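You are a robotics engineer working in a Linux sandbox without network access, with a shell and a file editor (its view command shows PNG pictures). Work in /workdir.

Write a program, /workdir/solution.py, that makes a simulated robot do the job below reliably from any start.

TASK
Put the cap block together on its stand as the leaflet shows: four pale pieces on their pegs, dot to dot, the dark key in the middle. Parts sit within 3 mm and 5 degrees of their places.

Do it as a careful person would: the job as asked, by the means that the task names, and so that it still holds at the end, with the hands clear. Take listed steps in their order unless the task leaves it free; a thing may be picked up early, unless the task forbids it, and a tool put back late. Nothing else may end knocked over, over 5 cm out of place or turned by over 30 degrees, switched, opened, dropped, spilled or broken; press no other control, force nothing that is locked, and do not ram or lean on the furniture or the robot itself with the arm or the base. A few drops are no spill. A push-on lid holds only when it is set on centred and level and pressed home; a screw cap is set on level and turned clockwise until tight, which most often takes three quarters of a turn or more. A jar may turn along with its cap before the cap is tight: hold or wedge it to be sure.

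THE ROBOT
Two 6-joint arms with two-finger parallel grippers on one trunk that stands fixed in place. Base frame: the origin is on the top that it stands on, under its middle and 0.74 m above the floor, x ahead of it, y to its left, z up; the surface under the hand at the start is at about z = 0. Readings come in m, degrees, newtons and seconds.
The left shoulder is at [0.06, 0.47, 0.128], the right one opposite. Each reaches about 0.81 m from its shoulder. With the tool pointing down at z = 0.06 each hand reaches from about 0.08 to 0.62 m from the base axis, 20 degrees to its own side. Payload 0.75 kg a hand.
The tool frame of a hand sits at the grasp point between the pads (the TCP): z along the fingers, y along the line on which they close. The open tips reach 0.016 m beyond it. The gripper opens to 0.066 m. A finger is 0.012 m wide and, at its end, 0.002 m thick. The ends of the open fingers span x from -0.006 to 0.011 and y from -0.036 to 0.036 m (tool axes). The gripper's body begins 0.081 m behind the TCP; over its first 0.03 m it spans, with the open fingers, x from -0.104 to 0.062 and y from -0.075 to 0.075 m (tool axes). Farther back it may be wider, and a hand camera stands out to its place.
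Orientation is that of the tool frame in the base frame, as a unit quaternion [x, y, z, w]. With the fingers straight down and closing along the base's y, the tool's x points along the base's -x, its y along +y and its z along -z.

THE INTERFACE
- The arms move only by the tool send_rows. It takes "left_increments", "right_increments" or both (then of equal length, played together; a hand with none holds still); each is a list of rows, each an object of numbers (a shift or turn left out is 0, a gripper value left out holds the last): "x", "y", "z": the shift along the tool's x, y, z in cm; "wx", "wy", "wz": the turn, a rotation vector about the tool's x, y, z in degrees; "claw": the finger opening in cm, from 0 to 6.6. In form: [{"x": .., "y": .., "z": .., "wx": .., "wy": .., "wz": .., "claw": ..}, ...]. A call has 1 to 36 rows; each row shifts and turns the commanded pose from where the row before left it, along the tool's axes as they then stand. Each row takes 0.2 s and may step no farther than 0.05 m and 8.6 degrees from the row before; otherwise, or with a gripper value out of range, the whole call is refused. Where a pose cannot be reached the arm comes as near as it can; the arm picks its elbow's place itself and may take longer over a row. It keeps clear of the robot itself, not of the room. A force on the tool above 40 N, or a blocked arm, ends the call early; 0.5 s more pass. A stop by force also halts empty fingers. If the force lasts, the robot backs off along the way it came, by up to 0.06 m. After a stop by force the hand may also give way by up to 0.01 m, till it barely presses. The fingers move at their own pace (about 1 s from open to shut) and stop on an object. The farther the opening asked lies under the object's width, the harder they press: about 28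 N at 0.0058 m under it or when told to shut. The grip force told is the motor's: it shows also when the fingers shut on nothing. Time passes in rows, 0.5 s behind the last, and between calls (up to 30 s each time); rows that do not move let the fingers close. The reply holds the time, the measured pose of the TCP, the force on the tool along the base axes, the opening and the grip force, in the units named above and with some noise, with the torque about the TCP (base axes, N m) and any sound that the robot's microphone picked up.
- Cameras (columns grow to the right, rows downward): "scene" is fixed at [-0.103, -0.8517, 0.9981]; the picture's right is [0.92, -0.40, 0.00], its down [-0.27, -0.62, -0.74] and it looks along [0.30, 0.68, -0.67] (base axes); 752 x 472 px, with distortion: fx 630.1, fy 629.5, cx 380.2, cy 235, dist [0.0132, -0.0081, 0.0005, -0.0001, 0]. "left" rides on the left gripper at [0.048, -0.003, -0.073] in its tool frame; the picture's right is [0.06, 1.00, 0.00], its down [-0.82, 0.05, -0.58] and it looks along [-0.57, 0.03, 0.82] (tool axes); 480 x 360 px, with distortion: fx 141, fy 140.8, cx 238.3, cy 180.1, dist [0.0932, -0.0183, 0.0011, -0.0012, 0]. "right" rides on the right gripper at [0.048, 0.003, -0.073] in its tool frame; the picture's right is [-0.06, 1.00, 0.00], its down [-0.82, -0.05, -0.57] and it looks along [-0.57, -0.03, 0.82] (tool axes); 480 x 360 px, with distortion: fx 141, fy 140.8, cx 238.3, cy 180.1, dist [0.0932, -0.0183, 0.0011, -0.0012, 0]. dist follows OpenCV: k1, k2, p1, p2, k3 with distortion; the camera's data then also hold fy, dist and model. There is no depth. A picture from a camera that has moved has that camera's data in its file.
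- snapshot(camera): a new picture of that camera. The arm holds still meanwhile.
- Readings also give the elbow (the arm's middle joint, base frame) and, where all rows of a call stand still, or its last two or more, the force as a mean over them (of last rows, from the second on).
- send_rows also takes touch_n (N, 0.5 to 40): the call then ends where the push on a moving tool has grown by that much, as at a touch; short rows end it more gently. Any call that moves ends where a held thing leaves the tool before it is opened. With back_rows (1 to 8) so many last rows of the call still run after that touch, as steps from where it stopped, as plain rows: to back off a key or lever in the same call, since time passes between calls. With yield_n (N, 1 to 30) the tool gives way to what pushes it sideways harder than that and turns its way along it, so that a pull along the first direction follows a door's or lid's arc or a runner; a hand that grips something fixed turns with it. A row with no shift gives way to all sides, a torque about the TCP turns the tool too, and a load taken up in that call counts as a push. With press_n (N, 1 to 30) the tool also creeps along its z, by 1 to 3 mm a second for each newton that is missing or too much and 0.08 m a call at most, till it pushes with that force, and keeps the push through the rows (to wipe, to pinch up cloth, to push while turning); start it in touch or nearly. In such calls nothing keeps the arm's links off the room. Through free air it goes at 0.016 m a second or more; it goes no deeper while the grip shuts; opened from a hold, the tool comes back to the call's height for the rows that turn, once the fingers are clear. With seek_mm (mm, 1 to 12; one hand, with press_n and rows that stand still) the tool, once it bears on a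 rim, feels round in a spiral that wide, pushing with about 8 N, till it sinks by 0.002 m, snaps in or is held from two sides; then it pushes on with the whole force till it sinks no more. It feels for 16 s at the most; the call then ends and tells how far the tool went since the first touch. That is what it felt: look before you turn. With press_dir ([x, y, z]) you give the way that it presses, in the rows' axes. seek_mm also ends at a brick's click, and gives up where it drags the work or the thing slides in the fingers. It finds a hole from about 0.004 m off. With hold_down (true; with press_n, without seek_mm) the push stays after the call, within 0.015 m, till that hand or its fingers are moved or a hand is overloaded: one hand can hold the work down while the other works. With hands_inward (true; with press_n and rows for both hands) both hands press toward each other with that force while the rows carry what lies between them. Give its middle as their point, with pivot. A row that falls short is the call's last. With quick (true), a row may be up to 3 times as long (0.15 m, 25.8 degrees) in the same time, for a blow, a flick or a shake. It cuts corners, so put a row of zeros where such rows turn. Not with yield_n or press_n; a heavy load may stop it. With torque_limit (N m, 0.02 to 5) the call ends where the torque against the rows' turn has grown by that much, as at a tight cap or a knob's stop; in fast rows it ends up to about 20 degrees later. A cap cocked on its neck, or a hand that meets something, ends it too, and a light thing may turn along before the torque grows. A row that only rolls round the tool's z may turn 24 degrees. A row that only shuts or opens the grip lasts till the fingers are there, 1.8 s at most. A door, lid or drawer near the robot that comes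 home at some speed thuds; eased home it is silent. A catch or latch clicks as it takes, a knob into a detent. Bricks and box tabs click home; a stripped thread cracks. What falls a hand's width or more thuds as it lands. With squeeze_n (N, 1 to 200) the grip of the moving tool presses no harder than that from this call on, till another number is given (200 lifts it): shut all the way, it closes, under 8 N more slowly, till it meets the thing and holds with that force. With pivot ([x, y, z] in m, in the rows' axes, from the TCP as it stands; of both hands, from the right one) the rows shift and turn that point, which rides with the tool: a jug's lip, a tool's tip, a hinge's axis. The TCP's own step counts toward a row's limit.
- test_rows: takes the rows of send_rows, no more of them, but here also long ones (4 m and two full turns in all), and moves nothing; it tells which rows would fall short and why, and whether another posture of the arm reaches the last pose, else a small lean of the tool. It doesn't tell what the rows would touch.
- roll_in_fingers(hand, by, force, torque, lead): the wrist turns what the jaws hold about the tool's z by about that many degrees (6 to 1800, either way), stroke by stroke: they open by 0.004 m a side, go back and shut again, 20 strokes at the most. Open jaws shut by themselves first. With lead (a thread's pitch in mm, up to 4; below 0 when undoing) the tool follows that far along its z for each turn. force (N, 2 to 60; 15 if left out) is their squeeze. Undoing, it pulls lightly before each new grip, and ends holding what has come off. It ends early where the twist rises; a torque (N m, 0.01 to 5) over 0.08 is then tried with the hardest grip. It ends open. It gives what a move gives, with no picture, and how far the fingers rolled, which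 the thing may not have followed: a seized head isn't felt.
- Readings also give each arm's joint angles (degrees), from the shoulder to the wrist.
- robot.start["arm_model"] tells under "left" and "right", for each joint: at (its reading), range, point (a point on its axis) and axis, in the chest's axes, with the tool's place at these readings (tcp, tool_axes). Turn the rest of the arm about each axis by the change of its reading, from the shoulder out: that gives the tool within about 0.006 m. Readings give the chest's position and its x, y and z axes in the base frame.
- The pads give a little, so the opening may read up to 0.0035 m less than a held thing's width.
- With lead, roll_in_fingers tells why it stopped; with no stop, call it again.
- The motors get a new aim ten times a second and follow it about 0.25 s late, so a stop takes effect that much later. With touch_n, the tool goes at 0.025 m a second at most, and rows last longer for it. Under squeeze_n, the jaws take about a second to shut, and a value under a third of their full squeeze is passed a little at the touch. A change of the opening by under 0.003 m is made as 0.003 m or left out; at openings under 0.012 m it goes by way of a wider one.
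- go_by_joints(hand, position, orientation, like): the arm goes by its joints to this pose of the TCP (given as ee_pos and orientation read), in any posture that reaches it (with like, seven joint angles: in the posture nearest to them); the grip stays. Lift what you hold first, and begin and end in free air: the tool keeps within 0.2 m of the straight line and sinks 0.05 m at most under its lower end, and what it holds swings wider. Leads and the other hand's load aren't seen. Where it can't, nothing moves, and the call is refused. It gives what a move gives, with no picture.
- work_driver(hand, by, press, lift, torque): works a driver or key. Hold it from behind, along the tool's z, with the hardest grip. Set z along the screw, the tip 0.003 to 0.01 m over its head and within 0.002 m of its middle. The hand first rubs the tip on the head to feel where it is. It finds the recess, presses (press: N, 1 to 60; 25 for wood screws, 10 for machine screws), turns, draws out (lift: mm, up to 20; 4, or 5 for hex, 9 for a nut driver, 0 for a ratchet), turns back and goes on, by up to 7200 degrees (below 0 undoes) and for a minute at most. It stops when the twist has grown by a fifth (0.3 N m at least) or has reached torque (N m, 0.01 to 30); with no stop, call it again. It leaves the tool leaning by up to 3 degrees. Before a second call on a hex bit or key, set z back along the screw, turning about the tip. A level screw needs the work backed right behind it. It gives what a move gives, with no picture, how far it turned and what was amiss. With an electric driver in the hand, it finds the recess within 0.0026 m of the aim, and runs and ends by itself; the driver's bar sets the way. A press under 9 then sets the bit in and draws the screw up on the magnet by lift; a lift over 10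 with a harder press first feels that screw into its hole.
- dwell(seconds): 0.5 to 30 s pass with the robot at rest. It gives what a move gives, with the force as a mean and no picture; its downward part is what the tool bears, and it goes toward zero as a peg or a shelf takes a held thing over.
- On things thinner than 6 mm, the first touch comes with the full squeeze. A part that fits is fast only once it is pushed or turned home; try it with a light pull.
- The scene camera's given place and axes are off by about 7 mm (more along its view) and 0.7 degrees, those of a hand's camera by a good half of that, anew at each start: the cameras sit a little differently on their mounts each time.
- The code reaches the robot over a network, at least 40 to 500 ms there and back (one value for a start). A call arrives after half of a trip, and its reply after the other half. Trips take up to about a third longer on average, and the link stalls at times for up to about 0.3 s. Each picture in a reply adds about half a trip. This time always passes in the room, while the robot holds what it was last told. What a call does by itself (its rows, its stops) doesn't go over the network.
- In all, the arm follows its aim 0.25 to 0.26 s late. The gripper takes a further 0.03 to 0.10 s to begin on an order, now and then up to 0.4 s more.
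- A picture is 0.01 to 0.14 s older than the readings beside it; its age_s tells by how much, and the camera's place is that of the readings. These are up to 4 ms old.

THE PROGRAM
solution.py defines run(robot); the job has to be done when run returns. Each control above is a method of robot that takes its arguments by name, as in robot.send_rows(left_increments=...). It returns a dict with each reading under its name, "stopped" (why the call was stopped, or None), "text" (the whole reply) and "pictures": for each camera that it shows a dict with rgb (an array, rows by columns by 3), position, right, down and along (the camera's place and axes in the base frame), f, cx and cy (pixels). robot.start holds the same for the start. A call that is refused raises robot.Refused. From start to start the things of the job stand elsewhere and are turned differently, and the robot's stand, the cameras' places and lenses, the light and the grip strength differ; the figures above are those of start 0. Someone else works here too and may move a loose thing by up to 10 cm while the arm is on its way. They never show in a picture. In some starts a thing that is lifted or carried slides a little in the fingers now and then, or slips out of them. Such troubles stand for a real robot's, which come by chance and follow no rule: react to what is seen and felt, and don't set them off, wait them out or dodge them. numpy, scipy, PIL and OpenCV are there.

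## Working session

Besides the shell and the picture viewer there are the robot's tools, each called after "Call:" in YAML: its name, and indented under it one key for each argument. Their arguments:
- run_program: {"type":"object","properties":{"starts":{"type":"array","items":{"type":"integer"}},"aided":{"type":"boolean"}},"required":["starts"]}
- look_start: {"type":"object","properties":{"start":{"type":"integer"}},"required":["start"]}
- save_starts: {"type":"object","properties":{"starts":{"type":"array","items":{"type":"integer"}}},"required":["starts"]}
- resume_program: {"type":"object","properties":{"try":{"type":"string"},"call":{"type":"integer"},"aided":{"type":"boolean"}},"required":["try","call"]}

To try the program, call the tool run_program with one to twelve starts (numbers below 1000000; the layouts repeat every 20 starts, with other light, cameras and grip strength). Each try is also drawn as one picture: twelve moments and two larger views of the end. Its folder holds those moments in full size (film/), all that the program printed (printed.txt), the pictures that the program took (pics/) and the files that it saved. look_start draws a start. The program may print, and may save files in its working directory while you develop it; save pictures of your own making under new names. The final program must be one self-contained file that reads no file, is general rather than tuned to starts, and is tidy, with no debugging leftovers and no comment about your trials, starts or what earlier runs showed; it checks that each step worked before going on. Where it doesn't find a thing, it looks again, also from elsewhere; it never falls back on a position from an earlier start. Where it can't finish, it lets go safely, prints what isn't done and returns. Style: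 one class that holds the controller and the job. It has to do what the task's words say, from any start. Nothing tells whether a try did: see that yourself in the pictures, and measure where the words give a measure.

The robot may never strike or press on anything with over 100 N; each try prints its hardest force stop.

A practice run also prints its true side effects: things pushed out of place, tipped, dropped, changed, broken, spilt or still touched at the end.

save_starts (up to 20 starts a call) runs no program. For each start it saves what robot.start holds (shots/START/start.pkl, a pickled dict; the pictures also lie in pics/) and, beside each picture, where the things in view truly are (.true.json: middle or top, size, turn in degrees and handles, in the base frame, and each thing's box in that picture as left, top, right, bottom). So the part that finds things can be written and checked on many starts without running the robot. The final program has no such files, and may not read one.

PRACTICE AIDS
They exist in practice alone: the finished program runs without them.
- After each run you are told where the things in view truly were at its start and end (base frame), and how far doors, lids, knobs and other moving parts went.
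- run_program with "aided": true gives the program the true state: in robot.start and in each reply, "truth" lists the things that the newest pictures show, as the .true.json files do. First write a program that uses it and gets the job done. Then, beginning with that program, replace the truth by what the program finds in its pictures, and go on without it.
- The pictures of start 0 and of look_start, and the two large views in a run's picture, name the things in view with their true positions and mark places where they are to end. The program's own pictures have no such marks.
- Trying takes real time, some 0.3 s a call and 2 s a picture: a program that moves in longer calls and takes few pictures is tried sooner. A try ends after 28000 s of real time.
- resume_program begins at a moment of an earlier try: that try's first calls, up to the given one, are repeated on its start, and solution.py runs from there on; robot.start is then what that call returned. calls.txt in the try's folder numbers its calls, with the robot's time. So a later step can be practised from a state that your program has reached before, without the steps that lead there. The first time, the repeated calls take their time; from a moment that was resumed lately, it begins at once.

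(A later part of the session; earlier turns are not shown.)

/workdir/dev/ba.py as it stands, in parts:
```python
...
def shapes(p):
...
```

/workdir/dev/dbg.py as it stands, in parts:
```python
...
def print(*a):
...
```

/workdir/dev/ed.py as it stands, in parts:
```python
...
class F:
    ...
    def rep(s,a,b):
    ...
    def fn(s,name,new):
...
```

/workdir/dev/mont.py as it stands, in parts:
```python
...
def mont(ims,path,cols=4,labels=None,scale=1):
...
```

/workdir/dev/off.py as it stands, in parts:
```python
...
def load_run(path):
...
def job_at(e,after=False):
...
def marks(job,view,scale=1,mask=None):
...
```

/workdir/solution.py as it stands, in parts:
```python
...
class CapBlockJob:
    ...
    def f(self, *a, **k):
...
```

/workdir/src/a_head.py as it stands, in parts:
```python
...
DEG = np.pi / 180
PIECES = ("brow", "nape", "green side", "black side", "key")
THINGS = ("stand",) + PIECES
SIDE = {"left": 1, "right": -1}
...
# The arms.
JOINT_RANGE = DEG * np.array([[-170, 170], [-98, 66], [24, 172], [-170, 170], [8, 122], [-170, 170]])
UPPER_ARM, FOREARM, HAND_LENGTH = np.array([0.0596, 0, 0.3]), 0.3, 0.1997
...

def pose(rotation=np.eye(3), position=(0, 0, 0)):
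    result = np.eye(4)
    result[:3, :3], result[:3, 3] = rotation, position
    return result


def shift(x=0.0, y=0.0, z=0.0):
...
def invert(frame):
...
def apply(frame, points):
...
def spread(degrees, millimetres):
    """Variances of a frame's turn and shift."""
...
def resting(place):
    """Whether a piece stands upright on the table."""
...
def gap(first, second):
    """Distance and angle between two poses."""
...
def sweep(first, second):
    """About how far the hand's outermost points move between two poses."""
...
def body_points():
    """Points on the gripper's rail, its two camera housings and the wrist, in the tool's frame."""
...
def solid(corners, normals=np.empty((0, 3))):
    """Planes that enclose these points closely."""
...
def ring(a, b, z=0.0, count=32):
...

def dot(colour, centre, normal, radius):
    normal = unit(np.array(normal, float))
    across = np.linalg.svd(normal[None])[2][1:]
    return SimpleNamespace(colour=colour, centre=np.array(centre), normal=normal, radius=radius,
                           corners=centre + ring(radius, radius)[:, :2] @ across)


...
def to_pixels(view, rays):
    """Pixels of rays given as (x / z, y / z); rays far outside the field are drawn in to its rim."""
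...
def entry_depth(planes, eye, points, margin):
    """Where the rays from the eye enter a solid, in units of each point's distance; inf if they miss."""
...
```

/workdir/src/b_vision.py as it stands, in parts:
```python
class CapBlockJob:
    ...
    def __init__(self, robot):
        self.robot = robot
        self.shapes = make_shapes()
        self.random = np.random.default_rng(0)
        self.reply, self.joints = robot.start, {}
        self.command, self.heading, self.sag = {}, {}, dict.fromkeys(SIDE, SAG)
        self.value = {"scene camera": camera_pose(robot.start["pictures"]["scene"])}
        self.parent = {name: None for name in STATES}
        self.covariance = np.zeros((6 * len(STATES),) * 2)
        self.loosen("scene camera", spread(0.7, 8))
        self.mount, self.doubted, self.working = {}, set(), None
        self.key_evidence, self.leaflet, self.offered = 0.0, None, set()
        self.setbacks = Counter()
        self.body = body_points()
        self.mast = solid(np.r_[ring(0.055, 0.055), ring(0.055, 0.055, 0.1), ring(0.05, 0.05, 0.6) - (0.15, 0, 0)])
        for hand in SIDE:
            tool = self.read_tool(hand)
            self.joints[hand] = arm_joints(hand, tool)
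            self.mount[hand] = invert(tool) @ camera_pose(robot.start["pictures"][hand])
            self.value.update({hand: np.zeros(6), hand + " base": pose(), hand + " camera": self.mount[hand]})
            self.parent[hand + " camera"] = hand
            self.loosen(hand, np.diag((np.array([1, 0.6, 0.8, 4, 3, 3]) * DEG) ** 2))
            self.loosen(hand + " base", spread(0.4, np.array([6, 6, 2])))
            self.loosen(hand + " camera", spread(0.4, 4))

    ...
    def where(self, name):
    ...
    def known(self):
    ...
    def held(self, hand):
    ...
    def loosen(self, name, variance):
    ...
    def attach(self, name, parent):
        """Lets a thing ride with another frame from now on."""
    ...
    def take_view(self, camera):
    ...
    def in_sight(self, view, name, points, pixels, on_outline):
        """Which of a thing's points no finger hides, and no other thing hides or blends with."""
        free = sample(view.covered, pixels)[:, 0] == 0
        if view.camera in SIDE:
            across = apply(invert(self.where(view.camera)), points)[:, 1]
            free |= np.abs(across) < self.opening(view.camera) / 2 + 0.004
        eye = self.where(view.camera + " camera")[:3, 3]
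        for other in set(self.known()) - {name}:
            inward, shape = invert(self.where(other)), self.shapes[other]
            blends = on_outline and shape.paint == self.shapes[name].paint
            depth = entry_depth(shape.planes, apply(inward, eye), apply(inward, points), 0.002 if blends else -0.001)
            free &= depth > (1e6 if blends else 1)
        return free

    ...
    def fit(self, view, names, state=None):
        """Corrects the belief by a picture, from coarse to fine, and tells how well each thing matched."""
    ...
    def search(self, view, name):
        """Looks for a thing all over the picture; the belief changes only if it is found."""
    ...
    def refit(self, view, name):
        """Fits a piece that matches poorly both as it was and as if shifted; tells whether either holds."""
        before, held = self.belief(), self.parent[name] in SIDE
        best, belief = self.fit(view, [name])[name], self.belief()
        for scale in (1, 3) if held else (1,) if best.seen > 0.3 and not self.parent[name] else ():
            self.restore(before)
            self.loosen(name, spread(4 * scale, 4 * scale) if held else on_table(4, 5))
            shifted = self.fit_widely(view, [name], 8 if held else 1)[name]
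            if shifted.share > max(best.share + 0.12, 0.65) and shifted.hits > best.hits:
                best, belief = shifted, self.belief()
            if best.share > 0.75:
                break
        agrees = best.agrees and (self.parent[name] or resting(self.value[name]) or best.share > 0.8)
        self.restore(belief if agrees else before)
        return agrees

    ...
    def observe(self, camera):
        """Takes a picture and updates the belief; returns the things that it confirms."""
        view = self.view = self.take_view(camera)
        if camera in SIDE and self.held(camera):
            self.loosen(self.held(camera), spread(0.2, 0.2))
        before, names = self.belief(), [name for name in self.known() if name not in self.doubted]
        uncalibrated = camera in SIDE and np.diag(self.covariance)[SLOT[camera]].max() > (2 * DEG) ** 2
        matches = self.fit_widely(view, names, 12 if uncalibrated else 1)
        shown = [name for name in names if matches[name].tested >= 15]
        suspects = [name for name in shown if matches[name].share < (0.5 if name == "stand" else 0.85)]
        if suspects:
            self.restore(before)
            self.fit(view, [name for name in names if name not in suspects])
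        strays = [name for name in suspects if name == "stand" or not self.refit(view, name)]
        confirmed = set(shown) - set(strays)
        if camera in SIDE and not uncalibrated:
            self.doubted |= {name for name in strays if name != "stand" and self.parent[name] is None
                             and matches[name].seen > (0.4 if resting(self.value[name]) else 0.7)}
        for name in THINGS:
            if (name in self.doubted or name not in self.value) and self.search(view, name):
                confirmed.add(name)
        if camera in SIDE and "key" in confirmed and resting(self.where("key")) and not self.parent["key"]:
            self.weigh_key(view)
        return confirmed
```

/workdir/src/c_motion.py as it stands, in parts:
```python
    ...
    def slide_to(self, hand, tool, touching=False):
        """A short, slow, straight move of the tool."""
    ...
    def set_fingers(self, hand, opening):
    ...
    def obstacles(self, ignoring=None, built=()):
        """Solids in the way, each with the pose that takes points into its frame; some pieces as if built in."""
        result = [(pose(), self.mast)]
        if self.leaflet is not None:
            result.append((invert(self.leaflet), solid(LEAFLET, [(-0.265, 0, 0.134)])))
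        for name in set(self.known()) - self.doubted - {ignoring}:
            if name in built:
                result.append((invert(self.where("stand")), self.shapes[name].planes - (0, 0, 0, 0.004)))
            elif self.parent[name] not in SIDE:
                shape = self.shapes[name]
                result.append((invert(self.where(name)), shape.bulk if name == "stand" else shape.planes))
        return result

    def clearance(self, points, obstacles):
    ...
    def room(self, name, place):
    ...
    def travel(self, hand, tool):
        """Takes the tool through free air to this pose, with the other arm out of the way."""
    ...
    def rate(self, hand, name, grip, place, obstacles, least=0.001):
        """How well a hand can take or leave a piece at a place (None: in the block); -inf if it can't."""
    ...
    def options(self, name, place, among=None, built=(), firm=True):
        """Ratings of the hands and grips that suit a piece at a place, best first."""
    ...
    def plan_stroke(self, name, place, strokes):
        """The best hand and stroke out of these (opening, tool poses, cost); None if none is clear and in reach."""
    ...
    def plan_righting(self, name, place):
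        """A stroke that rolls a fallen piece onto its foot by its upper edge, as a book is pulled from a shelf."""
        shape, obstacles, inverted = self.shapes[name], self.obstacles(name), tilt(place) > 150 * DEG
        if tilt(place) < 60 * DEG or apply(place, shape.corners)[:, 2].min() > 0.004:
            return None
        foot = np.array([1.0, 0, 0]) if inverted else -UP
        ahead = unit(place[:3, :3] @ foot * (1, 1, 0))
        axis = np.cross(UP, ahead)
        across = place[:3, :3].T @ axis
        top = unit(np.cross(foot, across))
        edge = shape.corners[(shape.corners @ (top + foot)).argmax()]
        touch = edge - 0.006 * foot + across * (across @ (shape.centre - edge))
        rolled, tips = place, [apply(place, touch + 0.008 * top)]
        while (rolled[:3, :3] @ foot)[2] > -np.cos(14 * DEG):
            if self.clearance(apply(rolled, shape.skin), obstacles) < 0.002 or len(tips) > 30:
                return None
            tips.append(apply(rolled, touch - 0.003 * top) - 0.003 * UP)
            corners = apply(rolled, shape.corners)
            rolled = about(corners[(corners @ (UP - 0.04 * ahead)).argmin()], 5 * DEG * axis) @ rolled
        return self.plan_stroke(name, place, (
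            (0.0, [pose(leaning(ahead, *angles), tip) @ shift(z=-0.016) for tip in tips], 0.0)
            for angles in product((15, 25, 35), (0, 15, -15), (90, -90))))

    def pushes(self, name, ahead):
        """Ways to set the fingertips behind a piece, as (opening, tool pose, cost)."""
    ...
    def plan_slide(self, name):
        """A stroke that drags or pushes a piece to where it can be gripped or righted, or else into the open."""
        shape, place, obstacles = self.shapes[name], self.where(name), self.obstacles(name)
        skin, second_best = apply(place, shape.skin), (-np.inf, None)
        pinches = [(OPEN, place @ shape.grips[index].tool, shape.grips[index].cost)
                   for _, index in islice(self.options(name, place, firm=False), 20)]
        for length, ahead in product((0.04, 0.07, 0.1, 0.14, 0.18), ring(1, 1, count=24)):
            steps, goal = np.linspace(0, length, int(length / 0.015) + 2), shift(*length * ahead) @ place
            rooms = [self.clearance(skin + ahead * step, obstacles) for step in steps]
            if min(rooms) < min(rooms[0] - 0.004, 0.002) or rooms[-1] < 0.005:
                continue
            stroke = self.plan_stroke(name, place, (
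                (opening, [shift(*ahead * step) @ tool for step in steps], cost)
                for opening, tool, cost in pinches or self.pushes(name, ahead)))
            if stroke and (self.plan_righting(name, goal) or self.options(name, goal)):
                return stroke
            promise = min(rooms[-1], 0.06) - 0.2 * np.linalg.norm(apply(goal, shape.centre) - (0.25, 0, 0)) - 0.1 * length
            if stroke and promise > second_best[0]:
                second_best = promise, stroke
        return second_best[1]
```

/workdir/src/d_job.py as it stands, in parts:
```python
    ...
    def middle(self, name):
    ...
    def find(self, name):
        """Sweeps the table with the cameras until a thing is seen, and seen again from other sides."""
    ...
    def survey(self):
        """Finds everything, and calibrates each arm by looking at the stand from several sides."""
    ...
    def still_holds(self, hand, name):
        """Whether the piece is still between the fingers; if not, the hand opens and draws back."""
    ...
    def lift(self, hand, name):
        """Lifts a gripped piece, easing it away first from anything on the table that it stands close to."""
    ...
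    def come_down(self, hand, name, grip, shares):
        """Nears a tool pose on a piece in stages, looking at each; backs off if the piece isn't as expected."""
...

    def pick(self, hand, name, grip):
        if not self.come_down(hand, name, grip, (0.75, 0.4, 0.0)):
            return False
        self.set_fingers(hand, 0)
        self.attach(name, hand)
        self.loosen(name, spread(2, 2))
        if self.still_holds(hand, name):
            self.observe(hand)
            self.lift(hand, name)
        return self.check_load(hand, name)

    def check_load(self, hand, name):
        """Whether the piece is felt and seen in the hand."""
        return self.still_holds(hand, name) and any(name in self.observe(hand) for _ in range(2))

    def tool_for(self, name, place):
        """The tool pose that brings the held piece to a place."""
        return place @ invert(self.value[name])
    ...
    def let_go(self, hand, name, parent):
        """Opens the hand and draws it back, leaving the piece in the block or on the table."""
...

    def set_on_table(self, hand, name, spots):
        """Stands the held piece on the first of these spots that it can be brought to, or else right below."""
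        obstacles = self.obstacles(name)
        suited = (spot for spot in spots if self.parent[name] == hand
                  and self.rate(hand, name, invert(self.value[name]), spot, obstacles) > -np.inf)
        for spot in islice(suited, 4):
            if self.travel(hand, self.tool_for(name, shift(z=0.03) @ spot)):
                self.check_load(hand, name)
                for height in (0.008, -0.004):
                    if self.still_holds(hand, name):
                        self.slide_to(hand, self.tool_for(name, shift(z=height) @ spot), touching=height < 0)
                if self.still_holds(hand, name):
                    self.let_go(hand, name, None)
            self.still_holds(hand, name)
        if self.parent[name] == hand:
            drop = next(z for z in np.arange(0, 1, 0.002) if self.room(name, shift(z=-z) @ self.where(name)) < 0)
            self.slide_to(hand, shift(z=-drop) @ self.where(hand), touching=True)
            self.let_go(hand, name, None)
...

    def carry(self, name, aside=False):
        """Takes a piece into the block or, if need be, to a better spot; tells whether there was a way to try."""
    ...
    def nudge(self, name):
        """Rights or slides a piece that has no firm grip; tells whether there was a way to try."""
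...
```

View /workdir/v/a.png

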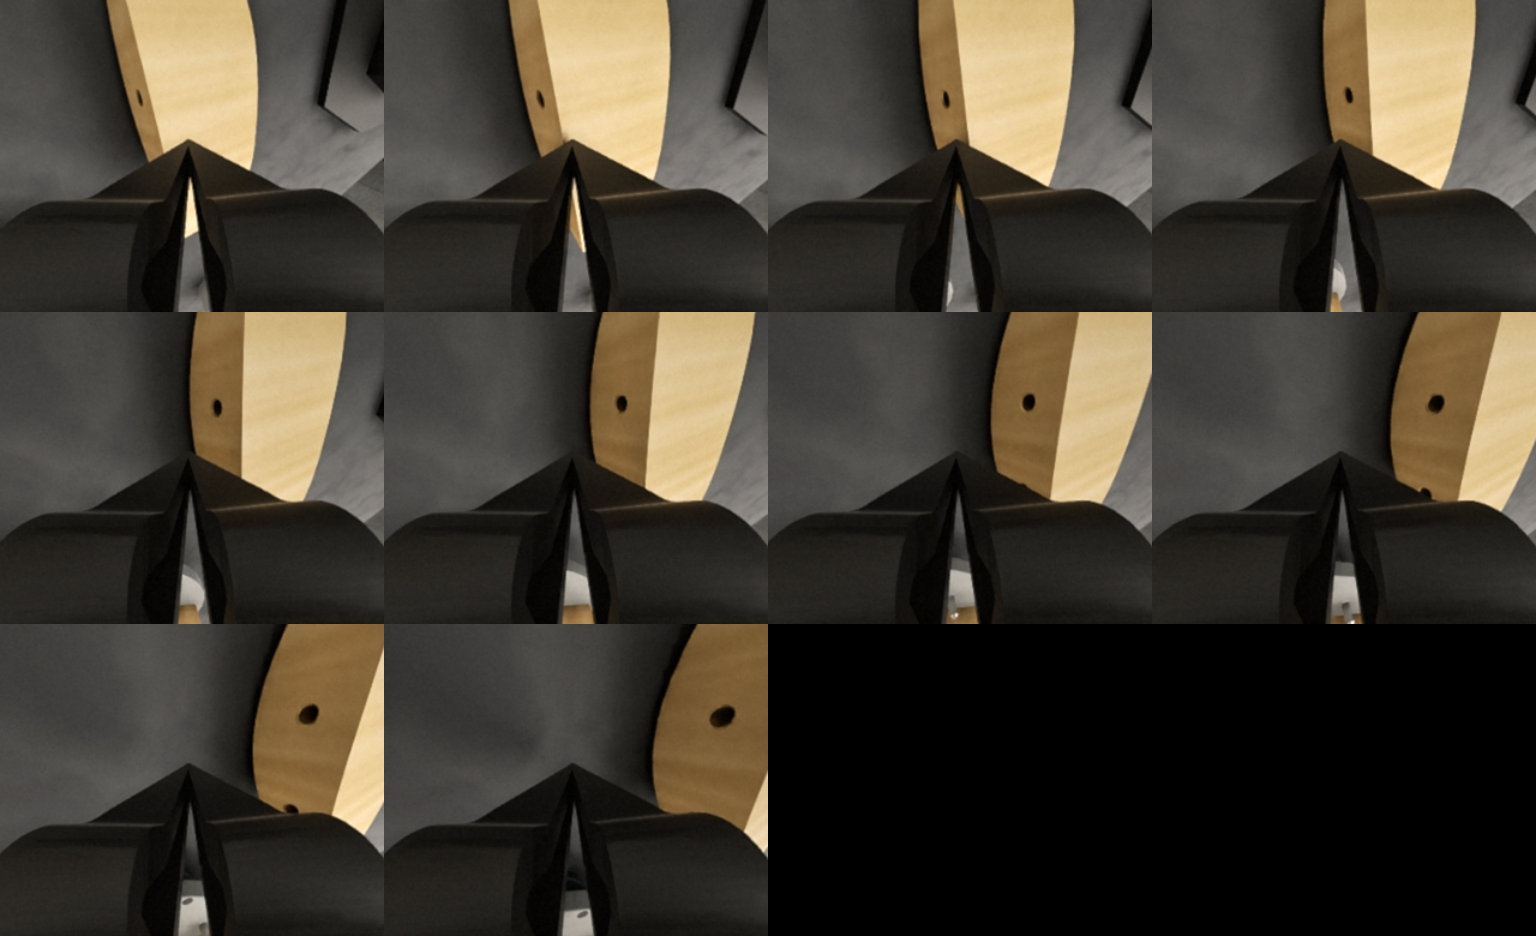

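```bash
cd /workdir; awk '/^FIND/{c++} c==6||c==7' runs/016_start102/dbg.txt | grep -v "route" | cut -c1-170 | head -60
```

```text
FIND nape
  #167 t570 drive l   at [279.95 468.96 299.5 ] miss [-0.05 -1.04 -0.5 ] [-0.13 -0.01  0.12] F[-0.  1. -2.]  
  #168 t575 drive r   at [  20.89 -217.28  244.44] miss [ 0.17  2.35 -2.56] [-0.2  -0.4  -0.16] F[1. 1. 2.]  
  refit brow False 13 26
  found nape [  25.46 -249.28   42.83] [-0.    0.   49.91] up [-0. -0.  1.] None 
 #169 see right {'st': '17/28', 'br': '14/26', 'gr': '77/78', 'bl': '21/22', 'ke': '12/13'} ['bl', 'gr', 'na', 'st'] ('DOUBT', {'brow'}) 
  #170 t581 drive r   at [  23.77 -250.89  225.67] miss [-1.87 -0.43  3.32] [0.18 0.03 0.01] F[-0.  2.  2.]  
 #171 see right {'st': '16/25', 'na': '67/68', 'gr': '66/67', 'bl': '19/20', 'ke': '9/10'} ['bl', 'gr', 'na', 'st'] ('DOUBT', {'brow'}) 
  #172 t588 drive r   at [ 118.81 -268.42  158.61] miss [ 0.78  1.05 -0.56] [ 0.01 -0.02  0.09] F[ 0. -0.  2.]  
 #173 see right {'na': '87/87', 'gr': '67/68'} ['gr', 'na'] ('DOUBT', {'brow'}) 
  FOUND nape [  25.53 -249.45   42.81] [-0. -0.  1.] TRUTH [('nape ', array([  32., -245.,   43.]))]
FIND brow
  #175 t595 drive r   at [ 276.2  -471.29  299.88] miss [-3.8  -1.29 -0.12] [ 0.2  -0.28 -0.06] F[ 1. -0. -2.]  
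  #176 t602 drive l   at [-62.63 276.78 248.07] miss [1.09 0.6  1.07] [-0.41  0.26  0.15] F[-1. -1.  2.]  
  found brow [-48.83 300.29  25.69] [69.3  70.67 72.59] up [ 0.03  1.   -0.  ] None free
  keyev 21.2 123
 #177 see left {'st': '45/45', 'ke': '21/23'} ['br', 'ke', 'st']  
  #178 t606 drive l   at [-48.69 300.9  206.31] miss [-0.5  -0.39  1.1 ] [-0.36  0.05 -0.56] F[ 0. -2.  2.]  
 #179 see left {'st': '33/33', 'br': '75/76'} ['br', 'st']  
  #182 t624 drive l   at [-94.61 391.86 131.84] miss [ 0.19  0.14 -1.27] [-0.27 -0.51  0.49] F[0. 0. 1.]  
  refit brow False 37 88
  refit nape False 7 48
  found brow [-48.09 301.65  25.13] [68.64 71.09 72.4 ] up [ 0.02  1.   -0.  ] None free
 #183 see left {'br': '66/90', 'na': '17/49'} ['br'] ('DOUBT', {'nape'}) 
  FOUND brow [-48.09 301.65  25.13] [ 0.02  1.   -0.  ] TRUTH [('brow ', array([-37., 306.,  25.]))]
```

```bash
cd /workdir/dev; export OMP_NUM_THREADS=1; cat > t25.py <<'E'
from off import *
R=load_run('016_start102'); ims=[]
for n in (107,110,183):
    e=R[n]; job=job_at(e); v=job.take_view('left'); ims.append(marks(job,v,1.3)); print(job.joints['left']/DEG)
    job.loosen('left',np.eye(6)*(0.7*DEG)**2); b=job.value['left'].copy()
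    m=job.fit(v,[k for k in job.known() if k not in job.doubted]); print({k:(x.hits,x.tested) for k,x in m.items()},(job.value['left']-b)/DEG); ims.append(marks(job,v,1.3))
mont(ims[::2]+ims[1::2],'../v/a.png',3)
E
python3 t25.py
```

```text
[120.7703 -39.6721 128.3573   0.5739  79.362   -2.1664]
{'stand': (np.int64(31), np.int64(31)), 'brow': (np.int64(75), np.int64(75)), 'nape': (0, 0), 'green side': (0, 0), 'black side': (0, 0), 'key': (0, 0)} [-0.1753  0.4104 -0.6774  0.279   0.7556 -0.211 ]
[-163.2865  -28.9626  144.2989  -34.2378   83.9931   14.6044]
{'stand': (0, 0), 'brow': (np.int64(71), np.int64(90)), 'nape': (np.int64(15), np.int64(49)), 'green side': (0, 0), 'black side': (0, 0), 'key': (0, 0)} [-0.493   0.1433  0.2657 -0.2793 -0.5381 -0.275 ]
[-163.8088  -28.7795  144.214   -34.1289   83.8844   14.2212]
{'stand': (0, 0), 'brow': (np.int64(71), np.int64(90)), 'nape': (np.int64(18), np.int64(49)), 'green side': (0, 0), 'black side': (0, 0), 'key': (0, 0)} [-0.6165 -0.1987  0.3292 -0.4784 -0.7072 -0.212 ]
```

View /workdir/v/a.png

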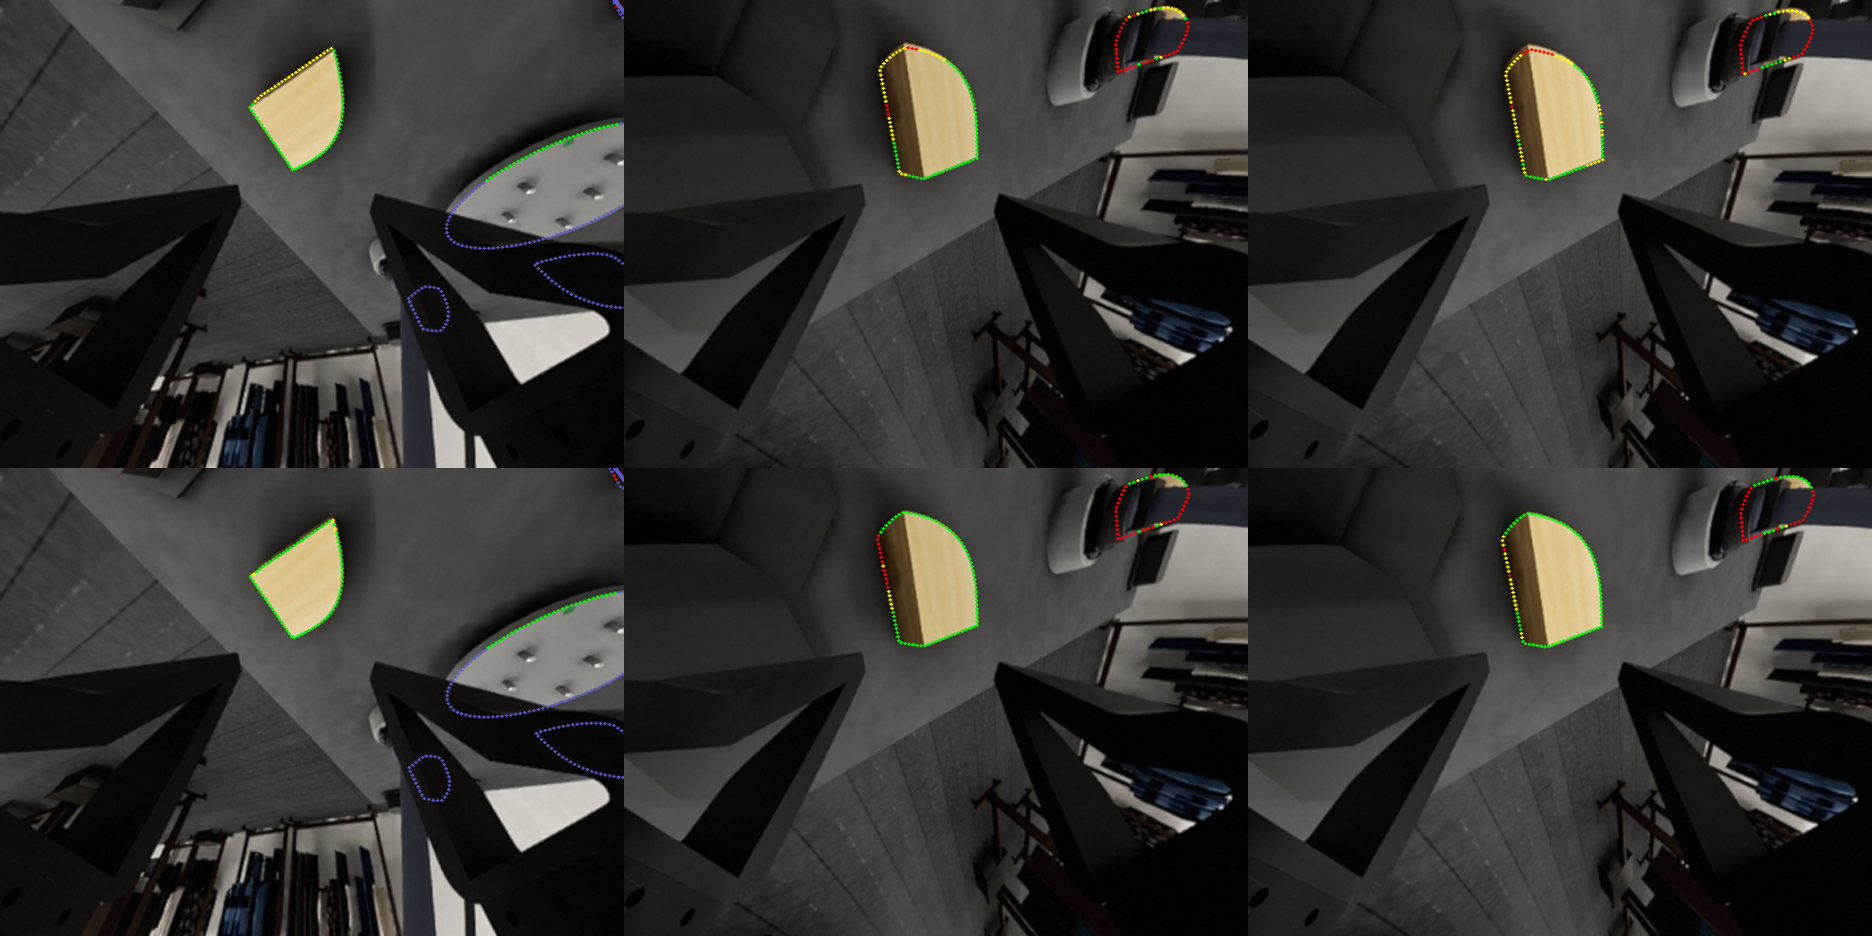

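```bash
cd /workdir/dev; export OMP_NUM_THREADS=1; cat > t26.py <<'E'
from off import *
ims=[]
for run in ('014_start86','016_start104','016_start102','016_start105'):
    R=load_run(run); e=[e for e in R.values() if e['camera']=='scene'][0]; job=job_at(e,True); v=job.take_view('scene'); I=invert(job.where('scene camera'))
    im=np.clip(v.rgb*1.8,0,255).astype(np.uint8).copy()
    for c in ((0.06,0.47,0),(0.06,-0.47,0)):
        for r,z in ((0.1,0),(0.06,0.128)):
            p=apply(I,ring(r,r,z)+c); cv2.polylines(im,[np.int32(to_pixels(v,p[:,:2]/p[:,2:]))],True,(255,0,255))
    for P in (ring(0.055, 0.055), ring(0.055, 0.055, 0.1), ring(0.05, 0.05, 0.6) - (0.15, 0, 0)):
        p=apply(I,P); cv2.polylines(im,[np.int32(to_pixels(v,p[:,:2]/p[:,2:]))],True,(0,255,0))
    ims.append(im)
mont(ims,'../v/a.png',2)
E
python3 t26.py
```

```text
(no output)
```

View /workdir/v/a.png

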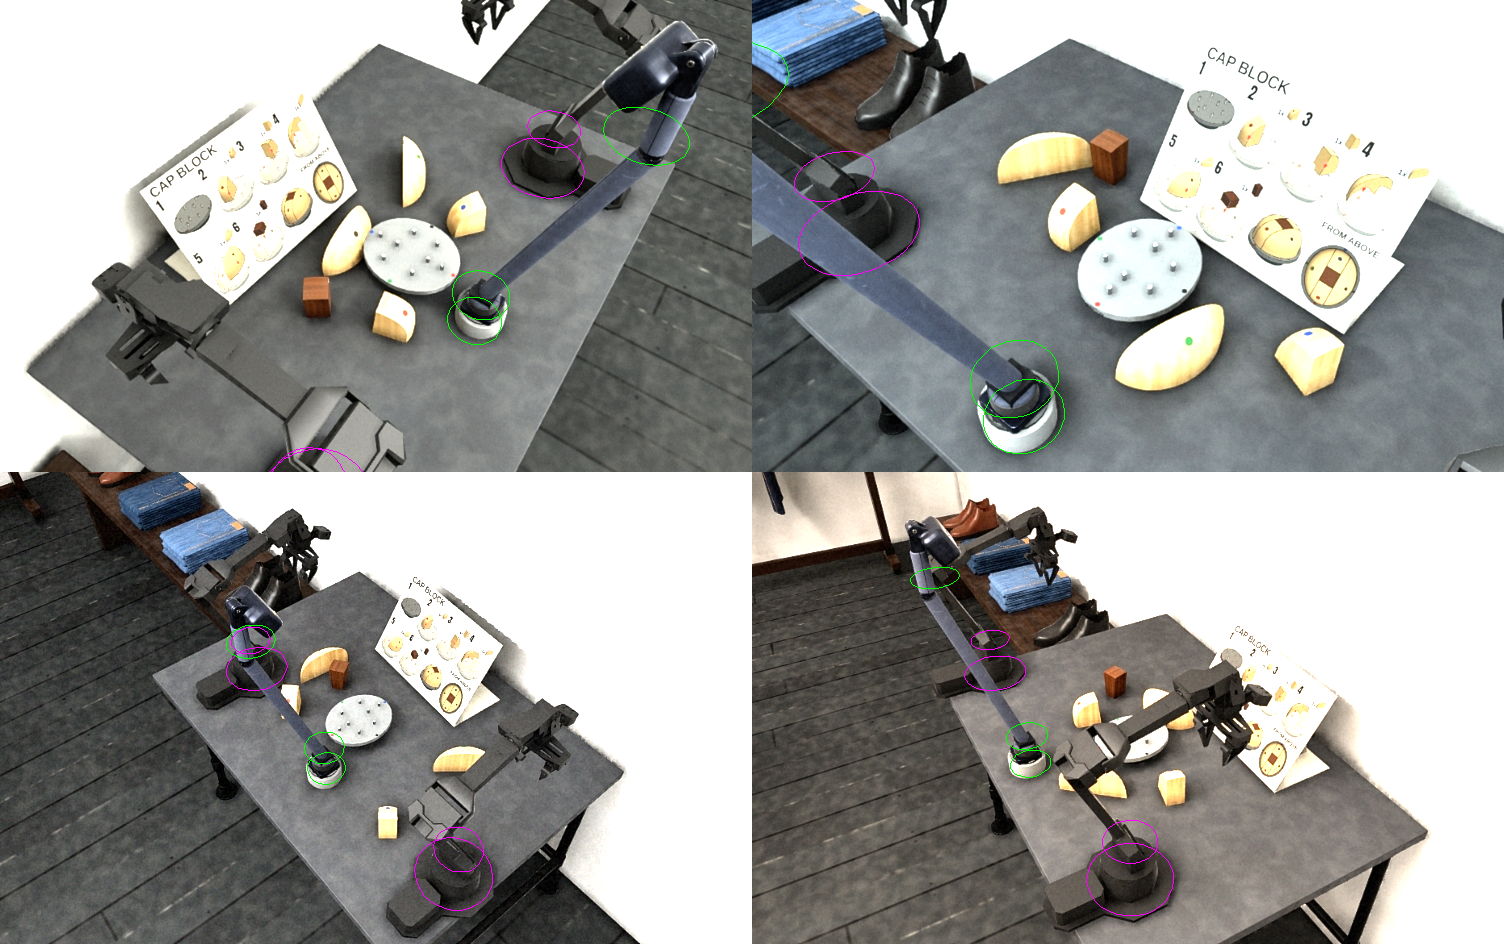

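```bash
cd /workdir/src; PYTHONPATH=../dev python3 - <<'E'
from ed import F
with F('a_head.py') as f:
    f.rep("JOINT_RANGE = DEG * np.array([[-170, 170],","JOINT_RANGE = DEG * np.array([[-60, 170],")
    f.rep('''def dot(colour''','''def robot_solids():
    """The robot's mast and the feet of its arms."""
    mast = np.r_[ring(0.055, 0.055), ring(0.055, 0.055, 0.1), ring(0.05, 0.05, 0.6) - (0.15, 0, 0)]
    foot = np.r_[ring(0.1, 0.1), ring(0.06, 0.06, 0.13), ring(0.04, 0.04, 0.05) - (0.16, 0, 0)]
    return [solid(mast)] + [solid(foot + (0.06, 0.47 * side, 0)) for side in SIDE.values()]


def remoteness(point):
    """0 in the middle of the table that both arms reach, 1 at the rim of the safe area."""
    return np.hypot((point[0] - 0.27) / 0.23, point[1] / 0.42)


def dot(colour''')
with F('b_vision.py') as f:
    f.rep('''        self.body = body_points()
        self.mast = solid(np.r_[ring(0.055, 0.055), ring(0.055, 0.055, 0.1), ring(0.05, 0.05, 0.6) - (0.15, 0, 0)])
''','''        self.body, self.fixtures = body_points(), robot_solids()
''')
    f.rep('''        eye = self.where(view.camera + " camera")[:3, 3]
''','''        eye = self.where(view.camera + " camera")[:3, 3]
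        free &= entry_depth(self.fixtures[0], eye, points, -0.02) > 1
''')
    f.rep("or best.share > 0.8)","or best.share > 0.75)")
    f.rep('''        if camera in SIDE and not uncalibrated:
            self.doubted |= {name for name in strays if name != "stand" and self.parent[name] is None
                             and matches[name].seen > (0.4 if resting(self.value[name]) else 0.7)}
        for name in THINGS:
            if (name in self.doubted or name not in self.value) and self.search(view, name):
                confirmed.add(name)
''','''        gone = [name for name in strays if camera in SIDE and not uncalibrated and name in PIECES
                and not self.parent[name] and matches[name].seen > (0.4 if resting(self.value[name]) else 0.7)]
        self.doubted |= {name for name in gone if gap(self.where(name), self.where(camera))[0] < 0.35}
        for name in THINGS:
            if (name in self.doubted or name in gone or name not in self.value) and self.search(view, name):
                confirmed.add(name)
''')
with F('c_motion.py') as f:
    f.rep("result = [(pose(), self.mast)]","result = [(pose(), planes) for planes in self.fixtures]")
    f.rep('''        edge = shape.corners[(shape.corners @ (top + foot)).argmax()]
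        touch = edge - 0.006 * foot + across * (across @ (shape.centre - edge))
''','''        for inset in np.arange(0.006, 0.03, 0.002):
            below = shape.centre + foot * ((shape.corners @ foot).max() - inset - shape.centre @ foot)
            height = 0.1 * (1 - entry_depth(shape.planes, below + 0.1 * top, below[None], 0)[0])
            if height > 0.01:
                break
        touch = below + max(height, 0) * top
''')
    f.rep('''            if min(rooms) < min(rooms[0] - 0.004, 0.002) or rooms[-1] < 0.005:
                continue
''','''            remote = remoteness(apply(goal, shape.centre))
            if (min(rooms) < min(rooms[0] - 0.004, 0.002) or rooms[-1] < 0.005
                    or remote > max(1, remoteness(self.middle(name)))):
                continue
''')
    f.rep("0.2 * np.linalg.norm(apply(goal, shape.centre) - (0.25, 0, 0)) - 0.1 * length","0.06 * remote - 0.1 * length")
with F('d_job.py') as f:
    f.fn('pick','''
    def pick(self, hand, name, grip):
        """Grips and lifts a piece; one that slides in the fingers meanwhile is put back."""
        if not self.come_down(hand, name, grip, (0.75, 0.4, 0.0)):
            return False
        origin, standing = self.where(name), resting(self.where(name))
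        self.set_fingers(hand, 0)
        self.attach(name, hand)
        self.loosen(name, spread(2, 2))
        if self.still_holds(hand, name):
            self.observe(hand)
            self.lift(hand, name)
        seen = self.check_load(hand, name)
        if standing and self.held(hand) and not (seen and sweep(invert(self.value[name]), grip) < 0.015):
            self.put_down(hand, name, pose(origin[:3, :3], self.where(name)[:3, 3] * (1, 1, 0)))
        return seen and self.parent[name] == hand
''')
    f.fn('set_on_table','''
    def put_down(self, hand, name, place):
        """Lowers the held piece onto a place right below it, and lets go."""
        for height in (0.008, -0.004):
            if self.still_holds(hand, name) and self.where(name)[2, 3] > place[2, 3] + height:
                self.slide_to(hand, self.tool_for(name, shift(z=height) @ place), touching=height < 0)
        if self.still_holds(hand, name):
            self.let_go(hand, name, None)

    def set_on_table(self, hand, name, spots):
        """Stands the held piece on the first of these spots that it can be brought to, or else right below."""
        obstacles = self.obstacles(name)
        suited = (spot for spot in spots if self.parent[name] == hand
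                  and self.rate(hand, name, invert(self.value[name]), spot, obstacles) > -np.inf)
        for spot in islice(suited, 4):
            if self.travel(hand, self.tool_for(name, shift(z=0.03) @ spot)):
                self.check_load(hand, name)
                self.put_down(hand, name, spot)
            self.still_holds(hand, name)
        if self.parent[name] == hand:
            below = (shift(z=-drop) @ self.where(name) for drop in np.arange(0, 1, 0.002))
            self.put_down(hand, name, next(place for place in below if self.room(name, place) < 0))
            self.doubted.add(name)
''')
E
cd ../dev; cat > topple.py <<'E'

# ---- practice only: knock pieces over, then stand them up again ----
def _test(job):
    seed = int(abs(job.robot.start['pictures']['scene']['position'][0]) * 1e6); rng = np.random.default_rng(seed)
    job.survey()
    def findall():
        for _ in range(8):
            miss = [n for n in PIECES if n in job.doubted or n not in job.value]
            if not miss: return
            job.find(miss[0])
    for name in rng.permutation(['key', 'key', 'brow', 'nape', 'green side', 'black side']).tolist():
        findall(); shape, place = job.shapes[name], job.where(name)
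        if not resting(place): continue
        dirs = [(0, 1, 0), (0, -1, 0)] + ([] if 'side' in name else [(1, 0, 0), (-1, 0, 0)]); plan = None
        for d in rng.permutation(dirs):
            ahead = place[:3, :3] @ d; skin = apply(place, shape.skin)
            if min(job.clearance(skin + ahead * s, job.obstacles(name)) for s in (0.03, 0.06, 0.09)) < 0.005 or remoteness(job.middle(name) + 0.07 * ahead) > 1.15: continue
            strokes = []
            for o, tool, c in job.pushes(name, ahead):
                tool = shift(z=0.06) @ tool; strokes.append((o, [shift(*ahead * s) @ tool for s in np.arange(0, 0.1, 0.015)], c))
            plan = job.plan_stroke(name, place, strokes)
            if plan: break
        if not plan: continue
        job.plan_slide = lambda n: plan; job.nudge(name); del job.plan_slide
        findall(); print('! TOPPLED', name, d, (job.middle(name) * 1000).round(), job.where(name)[2, :3])
        for k in range(6):
            if resting(job.where(name)): break
            kind = 'grip' if job.options(name, job.where(name)) else 'right' if job.plan_righting(name, job.where(name)) else 'slide'
            ok = job.carry(name, aside=True) or job.nudge(name); findall()
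            print('!    ', kind, ok, (job.middle(name) * 1000).round(), job.where(name)[2, :3])
            if not ok: break
E
cd ..; ./build.sh; cat dev/topple.py >> solution.py
```

```text
1586 solution.py
```

Call:
run_program:
  starts: [111,112,113,114,115,119]
  aided: true

```text
start 111: the program ran to its end; ended at 677 s after 243 calls; force stops 0; side effects: none; picture: runs/018_start111/film.png
truly, at the start (base frame, m): brow piece middle [0.197, 0.163, 0.044], turned -33.0 degrees; nape piece middle [0.198, -0.328, 0.043], turned 5.0 degrees; side piece middle [0.463, -0.006, 0.043], turned -175.0 degrees; side piece middle [0.418, 0.289, 0.043], turned 173.0 degrees; block key middle [0.144, -0.037, 0.044], turned 135.0 degrees; cap block leaflet middle [0.627, 0.071, 0.133], turned -89.0 degrees
truly, at the end (base frame, m): brow piece middle [0.158, 0.104, 0.044], turned -33.0 degrees; nape piece middle [0.135, -0.259, 0.043], turned 12.0 degrees; side piece middle [0.463, -0.006, 0.043], turned -175.0 degrees; side piece middle [0.35, 0.298, 0.043], turned 173.0 degrees; block key middle [0.418, -0.195, 0.025], turned 80.0 degrees
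! TOPPLED nape [-1  0  0] [ 120. -248.   43.] [-0.  0.  1.]
! TOPPLED black side [ 0 -1  0] [333. 308.  43.] [-0. -0.  1.]
! TOPPLED key [1 0 0] [ 98. -58.  22.] [-0.99 -0.01  0.11]
!     grip True [ 341. -160.   44.] [-0.  0.  1.]
! TOPPLED key [0 1 0] [ 378. -197.   24.] [ 0. -1.  0.]
!     right True [ 375. -190.   24.] [-0. -1.  0.]
!     slide True [ 404. -195.   24.] [-0.01 -1.   -0.  ]
!     right True [ 412. -200.   24.] [-0.01 -1.   -0.  ]
!     right True [ 416. -204.   23.] [-0.   -1.   -0.01]
!     right True [ 406. -193.   24.] [ 0. -1. -0.]
!     right True [ 402. -185.   23.] [ 0.   -1.   -0.01]
! TOPPLED brow [-1  0  0] [142. 113.  43.] [0. 0. 1.]
cpu 97

start 112: the program ran to its end; ended at 451 s after 165 calls; force stops 0; side effects: none; picture: runs/018_start112/film.png
truly, at the start (base frame, m): brow piece middle [0.229, 0.214, 0.044], turned -43.0 degrees; nape piece middle [0.328, -0.289, 0.043], turned -54.0 degrees; side piece middle [0.274, -0.17, 0.043], turned -82.0 degrees; side piece middle [0.372, 0.13, 0.043], turned 151.0 degrees; block key middle [0.367, -0.074, 0.044], turned -22.0 degrees; cap block leaflet middle [0.559, -0.111, 0.133], turned -88.0 degrees
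truly, at the end (base frame, m): brow piece middle [0.262, 0.244, 0.044], turned -49.0 degrees; nape piece middle [0.308, -0.305, 0.043], turned -54.0 degrees; side piece middle [0.274, -0.17, 0.043], turned -82.0 degrees; side piece middle [0.372, 0.13, 0.043], turned 151.0 degrees; block key middle [0.377, -0.058, 0.022], turned -11.0 degrees; cap block leaflet middle [0.559, -0.111, 0.133], turned -88.0 degrees
! TOPPLED brow [1 0 0] [267. 244.  43.] [-0.  0.  1.]
! TOPPLED key [1 0 0] [390. -26.  21.] [-0.99  0.04  0.13]
!     right True [393. -20.  21.] [-0.99  0.    0.13]
!     right True [390. -29.  21.] [-0.99 -0.01  0.1 ]
!     right True [387. -38.  22.] [-1.   -0.    0.09]
!     right True [386. -42.  22.] [-1.    0.01  0.09]
!     right True [384. -51.  21.] [-1.   -0.    0.09]
!     right True [382. -58.  22.] [-1.   -0.    0.09]
! TOPPLED nape [-1  0  0] [ 312. -303.   43.] [-0.  0.  1.]
cpu 77

start 113: the program ran to its end; ended at 1141 s after 400 calls; force stops 0; side effects: none; picture: runs/018_start113/film.png
truly, at the start (base frame, m): brow piece middle [0.244, 0.213, 0.044], turned -109.0 degrees; nape piece middle [0.307, -0.224, 0.043], turned -38.0 degrees; side piece middle [0.294, -0.053, 0.043], turned -74.0 degrees; side piece middle [0.485, 0.33, 0.043], turned 105.0 degrees; block key middle [0.385, 0.219, 0.044], turned 7.0 degrees; cap block leaflet middle [0.63, -0.014, 0.133], turned -100.0 degrees
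truly, at the end (base frame, m): brow piece middle [0.265, 0.236, 0.044], turned -135.0 degrees; nape piece middle [0.355, -0.27, 0.025], turned 117.0 degrees; side piece middle [0.223, -0.084, 0.043], turned -74.0 degrees; side piece middle [0.485, 0.33, 0.043], turned 105.0 degrees; block key middle [0.416, 0.237, 0.025], turned -157.0 degrees; cap block leaflet middle [0.63, -0.014, 0.133], turned -100.0 degrees
! TOPPLED nape [ 0 -1  0] [ 356. -262.   25.] [0.01 1.   0.01]
!     right True [ 352. -263.   24.] [-0.01  1.   -0.  ]
!     right True [ 353. -264.   25.] [-0.01  1.    0.  ]
!     right True [ 351. -266.   25.] [-0.01  1.    0.01]
!     right True [ 351. -266.   25.] [-0.01  1.    0.  ]
!     right True [ 351. -266.   25.] [-0.    1.    0.01]
!     right True [ 351. -266.   25.] [-0.  1.  0.]
! TOPPLED key [ 0 -1  0] [437. 230.  25.] [-0. -1. -0.]
!     slide True [419. 244.  24.] [ 0.02 -1.    0.02]
!     right True [405. 240.  24.] [ 0.02 -1.    0.02]
!     right True [396. 239.  24.] [ 0.01 -1.    0.01]
!     slide True [418. 244.  25.] [ 0.01 -1.    0.02]
!     right True [411. 241.  25.] [ 0.02 -1.    0.  ]
!     right True [411. 241.  25.] [ 0.02 -1.    0.  ]
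! TOPPLED brow [0 1 0] [269. 293.  25.] [-0.01 -1.   -0.  ]
!     right True [262. 234.  44.] [-0.01 -0.01  1.  ]
!     grip True [260. 240.  43.] [ 0. -0.  1.]
! TOPPLED green side [ 0 -1  0] [219. -79.  43.] [-0. -0.  1.]
cpu 265

start 114: the program ran to its end; ended at 781 s after 282 calls; force stops 0; side effects: none; picture: runs/018_start114/film.png
truly, at the start (base frame, m): brow piece middle [0.239, 0.152, 0.044], turned -103.0 degrees; nape piece middle [0.191, -0.172, 0.043], turned -43.0 degrees; side piece middle [0.385, -0.096, 0.043], turned 120.0 degrees; side piece middle [0.34, 0.393, 0.043], turned 171.0 degrees; block key middle [0.415, 0.201, 0.044], turned 104.0 degrees
truly, at the end (base frame, m): brow piece middle [0.168, 0.168, 0.044], turned -103.0 degrees; nape piece middle [0.187, -0.177, 0.043], turned -29.0 degrees; side piece middle [0.418, -0.152, 0.043], turned 121.0 degrees; side piece middle [0.262, 0.404, 0.043], turned 171.0 degrees; block key middle [0.483, 0.15, 0.044], turned 103.0 degrees
! TOPPLED nape [0 1 0] [ 147. -133.   25.] [-0.   -1.    0.03]
!     right True [ 145. -135.   25.] [-0.01 -1.    0.  ]
!     right True [ 147. -139.   25.] [-0.01 -1.   -0.  ]
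!     right True [ 148. -143.   25.] [-0. -1.  0.]
!     right True [ 149. -146.   25.] [-0.   -1.    0.01]
!     right True [ 146. -152.   25.] [-0.01 -1.    0.01]
!     right True [ 191. -175.   43.] [-0.  0.  1.]
! TOPPLED green side [0 1 0] [ 421. -148.   43.] [0. 0. 1.]
! TOPPLED brow [-1  0  0] [170. 169.  43.] [0. 0. 1.]
! TOPPLED key [ 0 -1  0] [486. 147.  44.] [ 0. -0.  1.]
! TOPPLED key [0 1 0] [498.  95.  24.] [-0.   -1.   -0.01]
!     right True [485. 153.  44.] [0. 0. 1.]
! TOPPLED black side [ 0 -1  0] [263. 405.  43.] [-0.  0.  1.]
cpu 141

start 115: the program ran to its end; ended at 779 s after 297 calls; force stops 0; side effects: none; picture: runs/018_start115/film.png
truly, at the start (base frame, m): brow piece middle [0.274, 0.037, 0.044], turned -51.0 degrees; nape piece middle [0.201, -0.363, 0.043], turned -36.0 degrees; side piece middle [0.264, -0.227, 0.043], turned 106.0 degrees; side piece middle [0.503, 0.314, 0.043], turned -119.0 degrees; block key middle [0.45, 0.094, 0.044], turned -25.0 degrees; cap block leaflet middle [0.671, -0.084, 0.133], turned -95.0 degrees
truly, at the end (base frame, m): brow piece middle [0.311, 0.072, 0.044], turned -53.0 degrees; nape piece middle [0.152, -0.33, 0.025], turned -36.0 degrees; side piece middle [0.264, -0.227, 0.043], turned 106.0 degrees; side piece middle [0.466, 0.246, 0.043], turned -118.0 degrees; block key middle [0.447, 0.133, 0.044], turned 7.0 degrees; cap block leaflet middle [0.671, -0.084, 0.133], turned -95.0 degrees
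! TOPPLED brow [1 0 0] [316.  79.  43.] [ 0. -0.  1.]
! TOPPLED black side [ 0 -1  0] [474. 253.  43.] [-0.  0.  1.]
! TOPPLED key [0 1 0] [405. 124.  24.] [ 0.   -1.   -0.01]
!     slide True [396. 145.  24.] [-0.01 -1.   -0.  ]
!     right True [404. 144.  24.] [-0.01 -1.   -0.01]
!     right True [459. 136.  44.] [0. 0. 1.]
! TOPPLED nape [0 1 0] [ 154. -321.   25.] [ 0. -1.  0.]
!     right True [ 154. -321.   25.] [-0. -1. -0.]
!     right True [ 154. -321.   25.] [-0. -1. -0.]
!     right True [ 154. -320.   25.] [-0. -1.  0.]
!     right True [ 154. -320.   25.] [-0. -1. -0.]
!     right True [ 154. -320.   25.] [-0. -1. -0.]
!     right True [ 155. -320.   25.] [-0. -1. -0.]
! TOPPLED key [0 1 0] [401. 137.  24.] [-0.05 -1.    0.  ]
!     right True [454. 140.  44.] [0. 0. 1.]
cpu 131

start 119: the program ran to its end; ended at 751 s after 300 calls; force stops 0; side effects: none; picture: runs/018_start119/film.png
truly, at the start (base frame, m): brow piece middle [0.11, 0.222, 0.044], turned -36.0 degrees; nape piece middle [0.284, -0.29, 0.043], turned -47.0 degrees; side piece middle [0.248, -0.167, 0.043], turned -89.0 degrees; side piece middle [0.348, 0.394, 0.043], turned -171.0 degrees; block key middle [0.336, 0.109, 0.044], turned -176.0 degrees; cap block leaflet middle [0.565, 0.01, 0.133], turned -90.0 degrees
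truly, at the end (base frame, m): brow piece middle [0.067, 0.16, 0.044], turned -36.0 degrees; nape piece middle [0.343, -0.333, 0.025], turned 108.0 degrees; side piece middle [0.248, -0.167, 0.043], turned -89.0 degrees; side piece middle [0.27, 0.382, 0.043], turned -171.0 degrees; block key middle [0.248, 0.209, 0.025], turned 159.0 degrees; cap block leaflet middle [0.565, 0.01, 0.133], turned -90.0 degrees
! TOPPLED nape [ 0 -1  0] [ 324. -334.   25.] [-0.01  1.    0.01]
!     right True [ 326. -333.   25.] [-0.    1.    0.01]
!     right True [ 328. -332.   25.] [-0.    1.    0.01]
!     right True [ 330. -331.   25.] [-0.01  1.    0.01]
!     right True [ 332. -329.   25.] [-0.01  1.    0.01]
!     right True [ 335. -328.   25.] [-0.01  1.    0.01]
!     right True [ 336. -327.   25.] [-0.    1.    0.01]
! TOPPLED black side [ 0 -1  0] [261. 387.  43.] [-0.  0.  1.]
! TOPPLED brow [-1  0  0] [ 59. 164.  43.] [0. 0. 1.]
! TOPPLED key [-1  0  0] [324. 158.  22.] [-0.99 -0.01  0.15]
!     grip True [220. 199.  44.] [ 0. -0.  1.]
! TOPPLED key [0 1 0] [260. 239.  24.] [ 0.   -1.   -0.01]
!     right True [254. 232.  24.] [ 0.   -1.   -0.01]
!     right True [247. 224.  24.] [-0.   -1.   -0.01]
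!     right True [240. 215.  24.] [-0.   -1.   -0.01]
!     right True [240. 215.  24.] [-0.   -1.   -0.01]
!     right True [240. 215.  24.] [-0.   -1.   -0.01]
!     right True [239. 212.  23.] [-0.99 -0.01  0.12]
cpu 136
```

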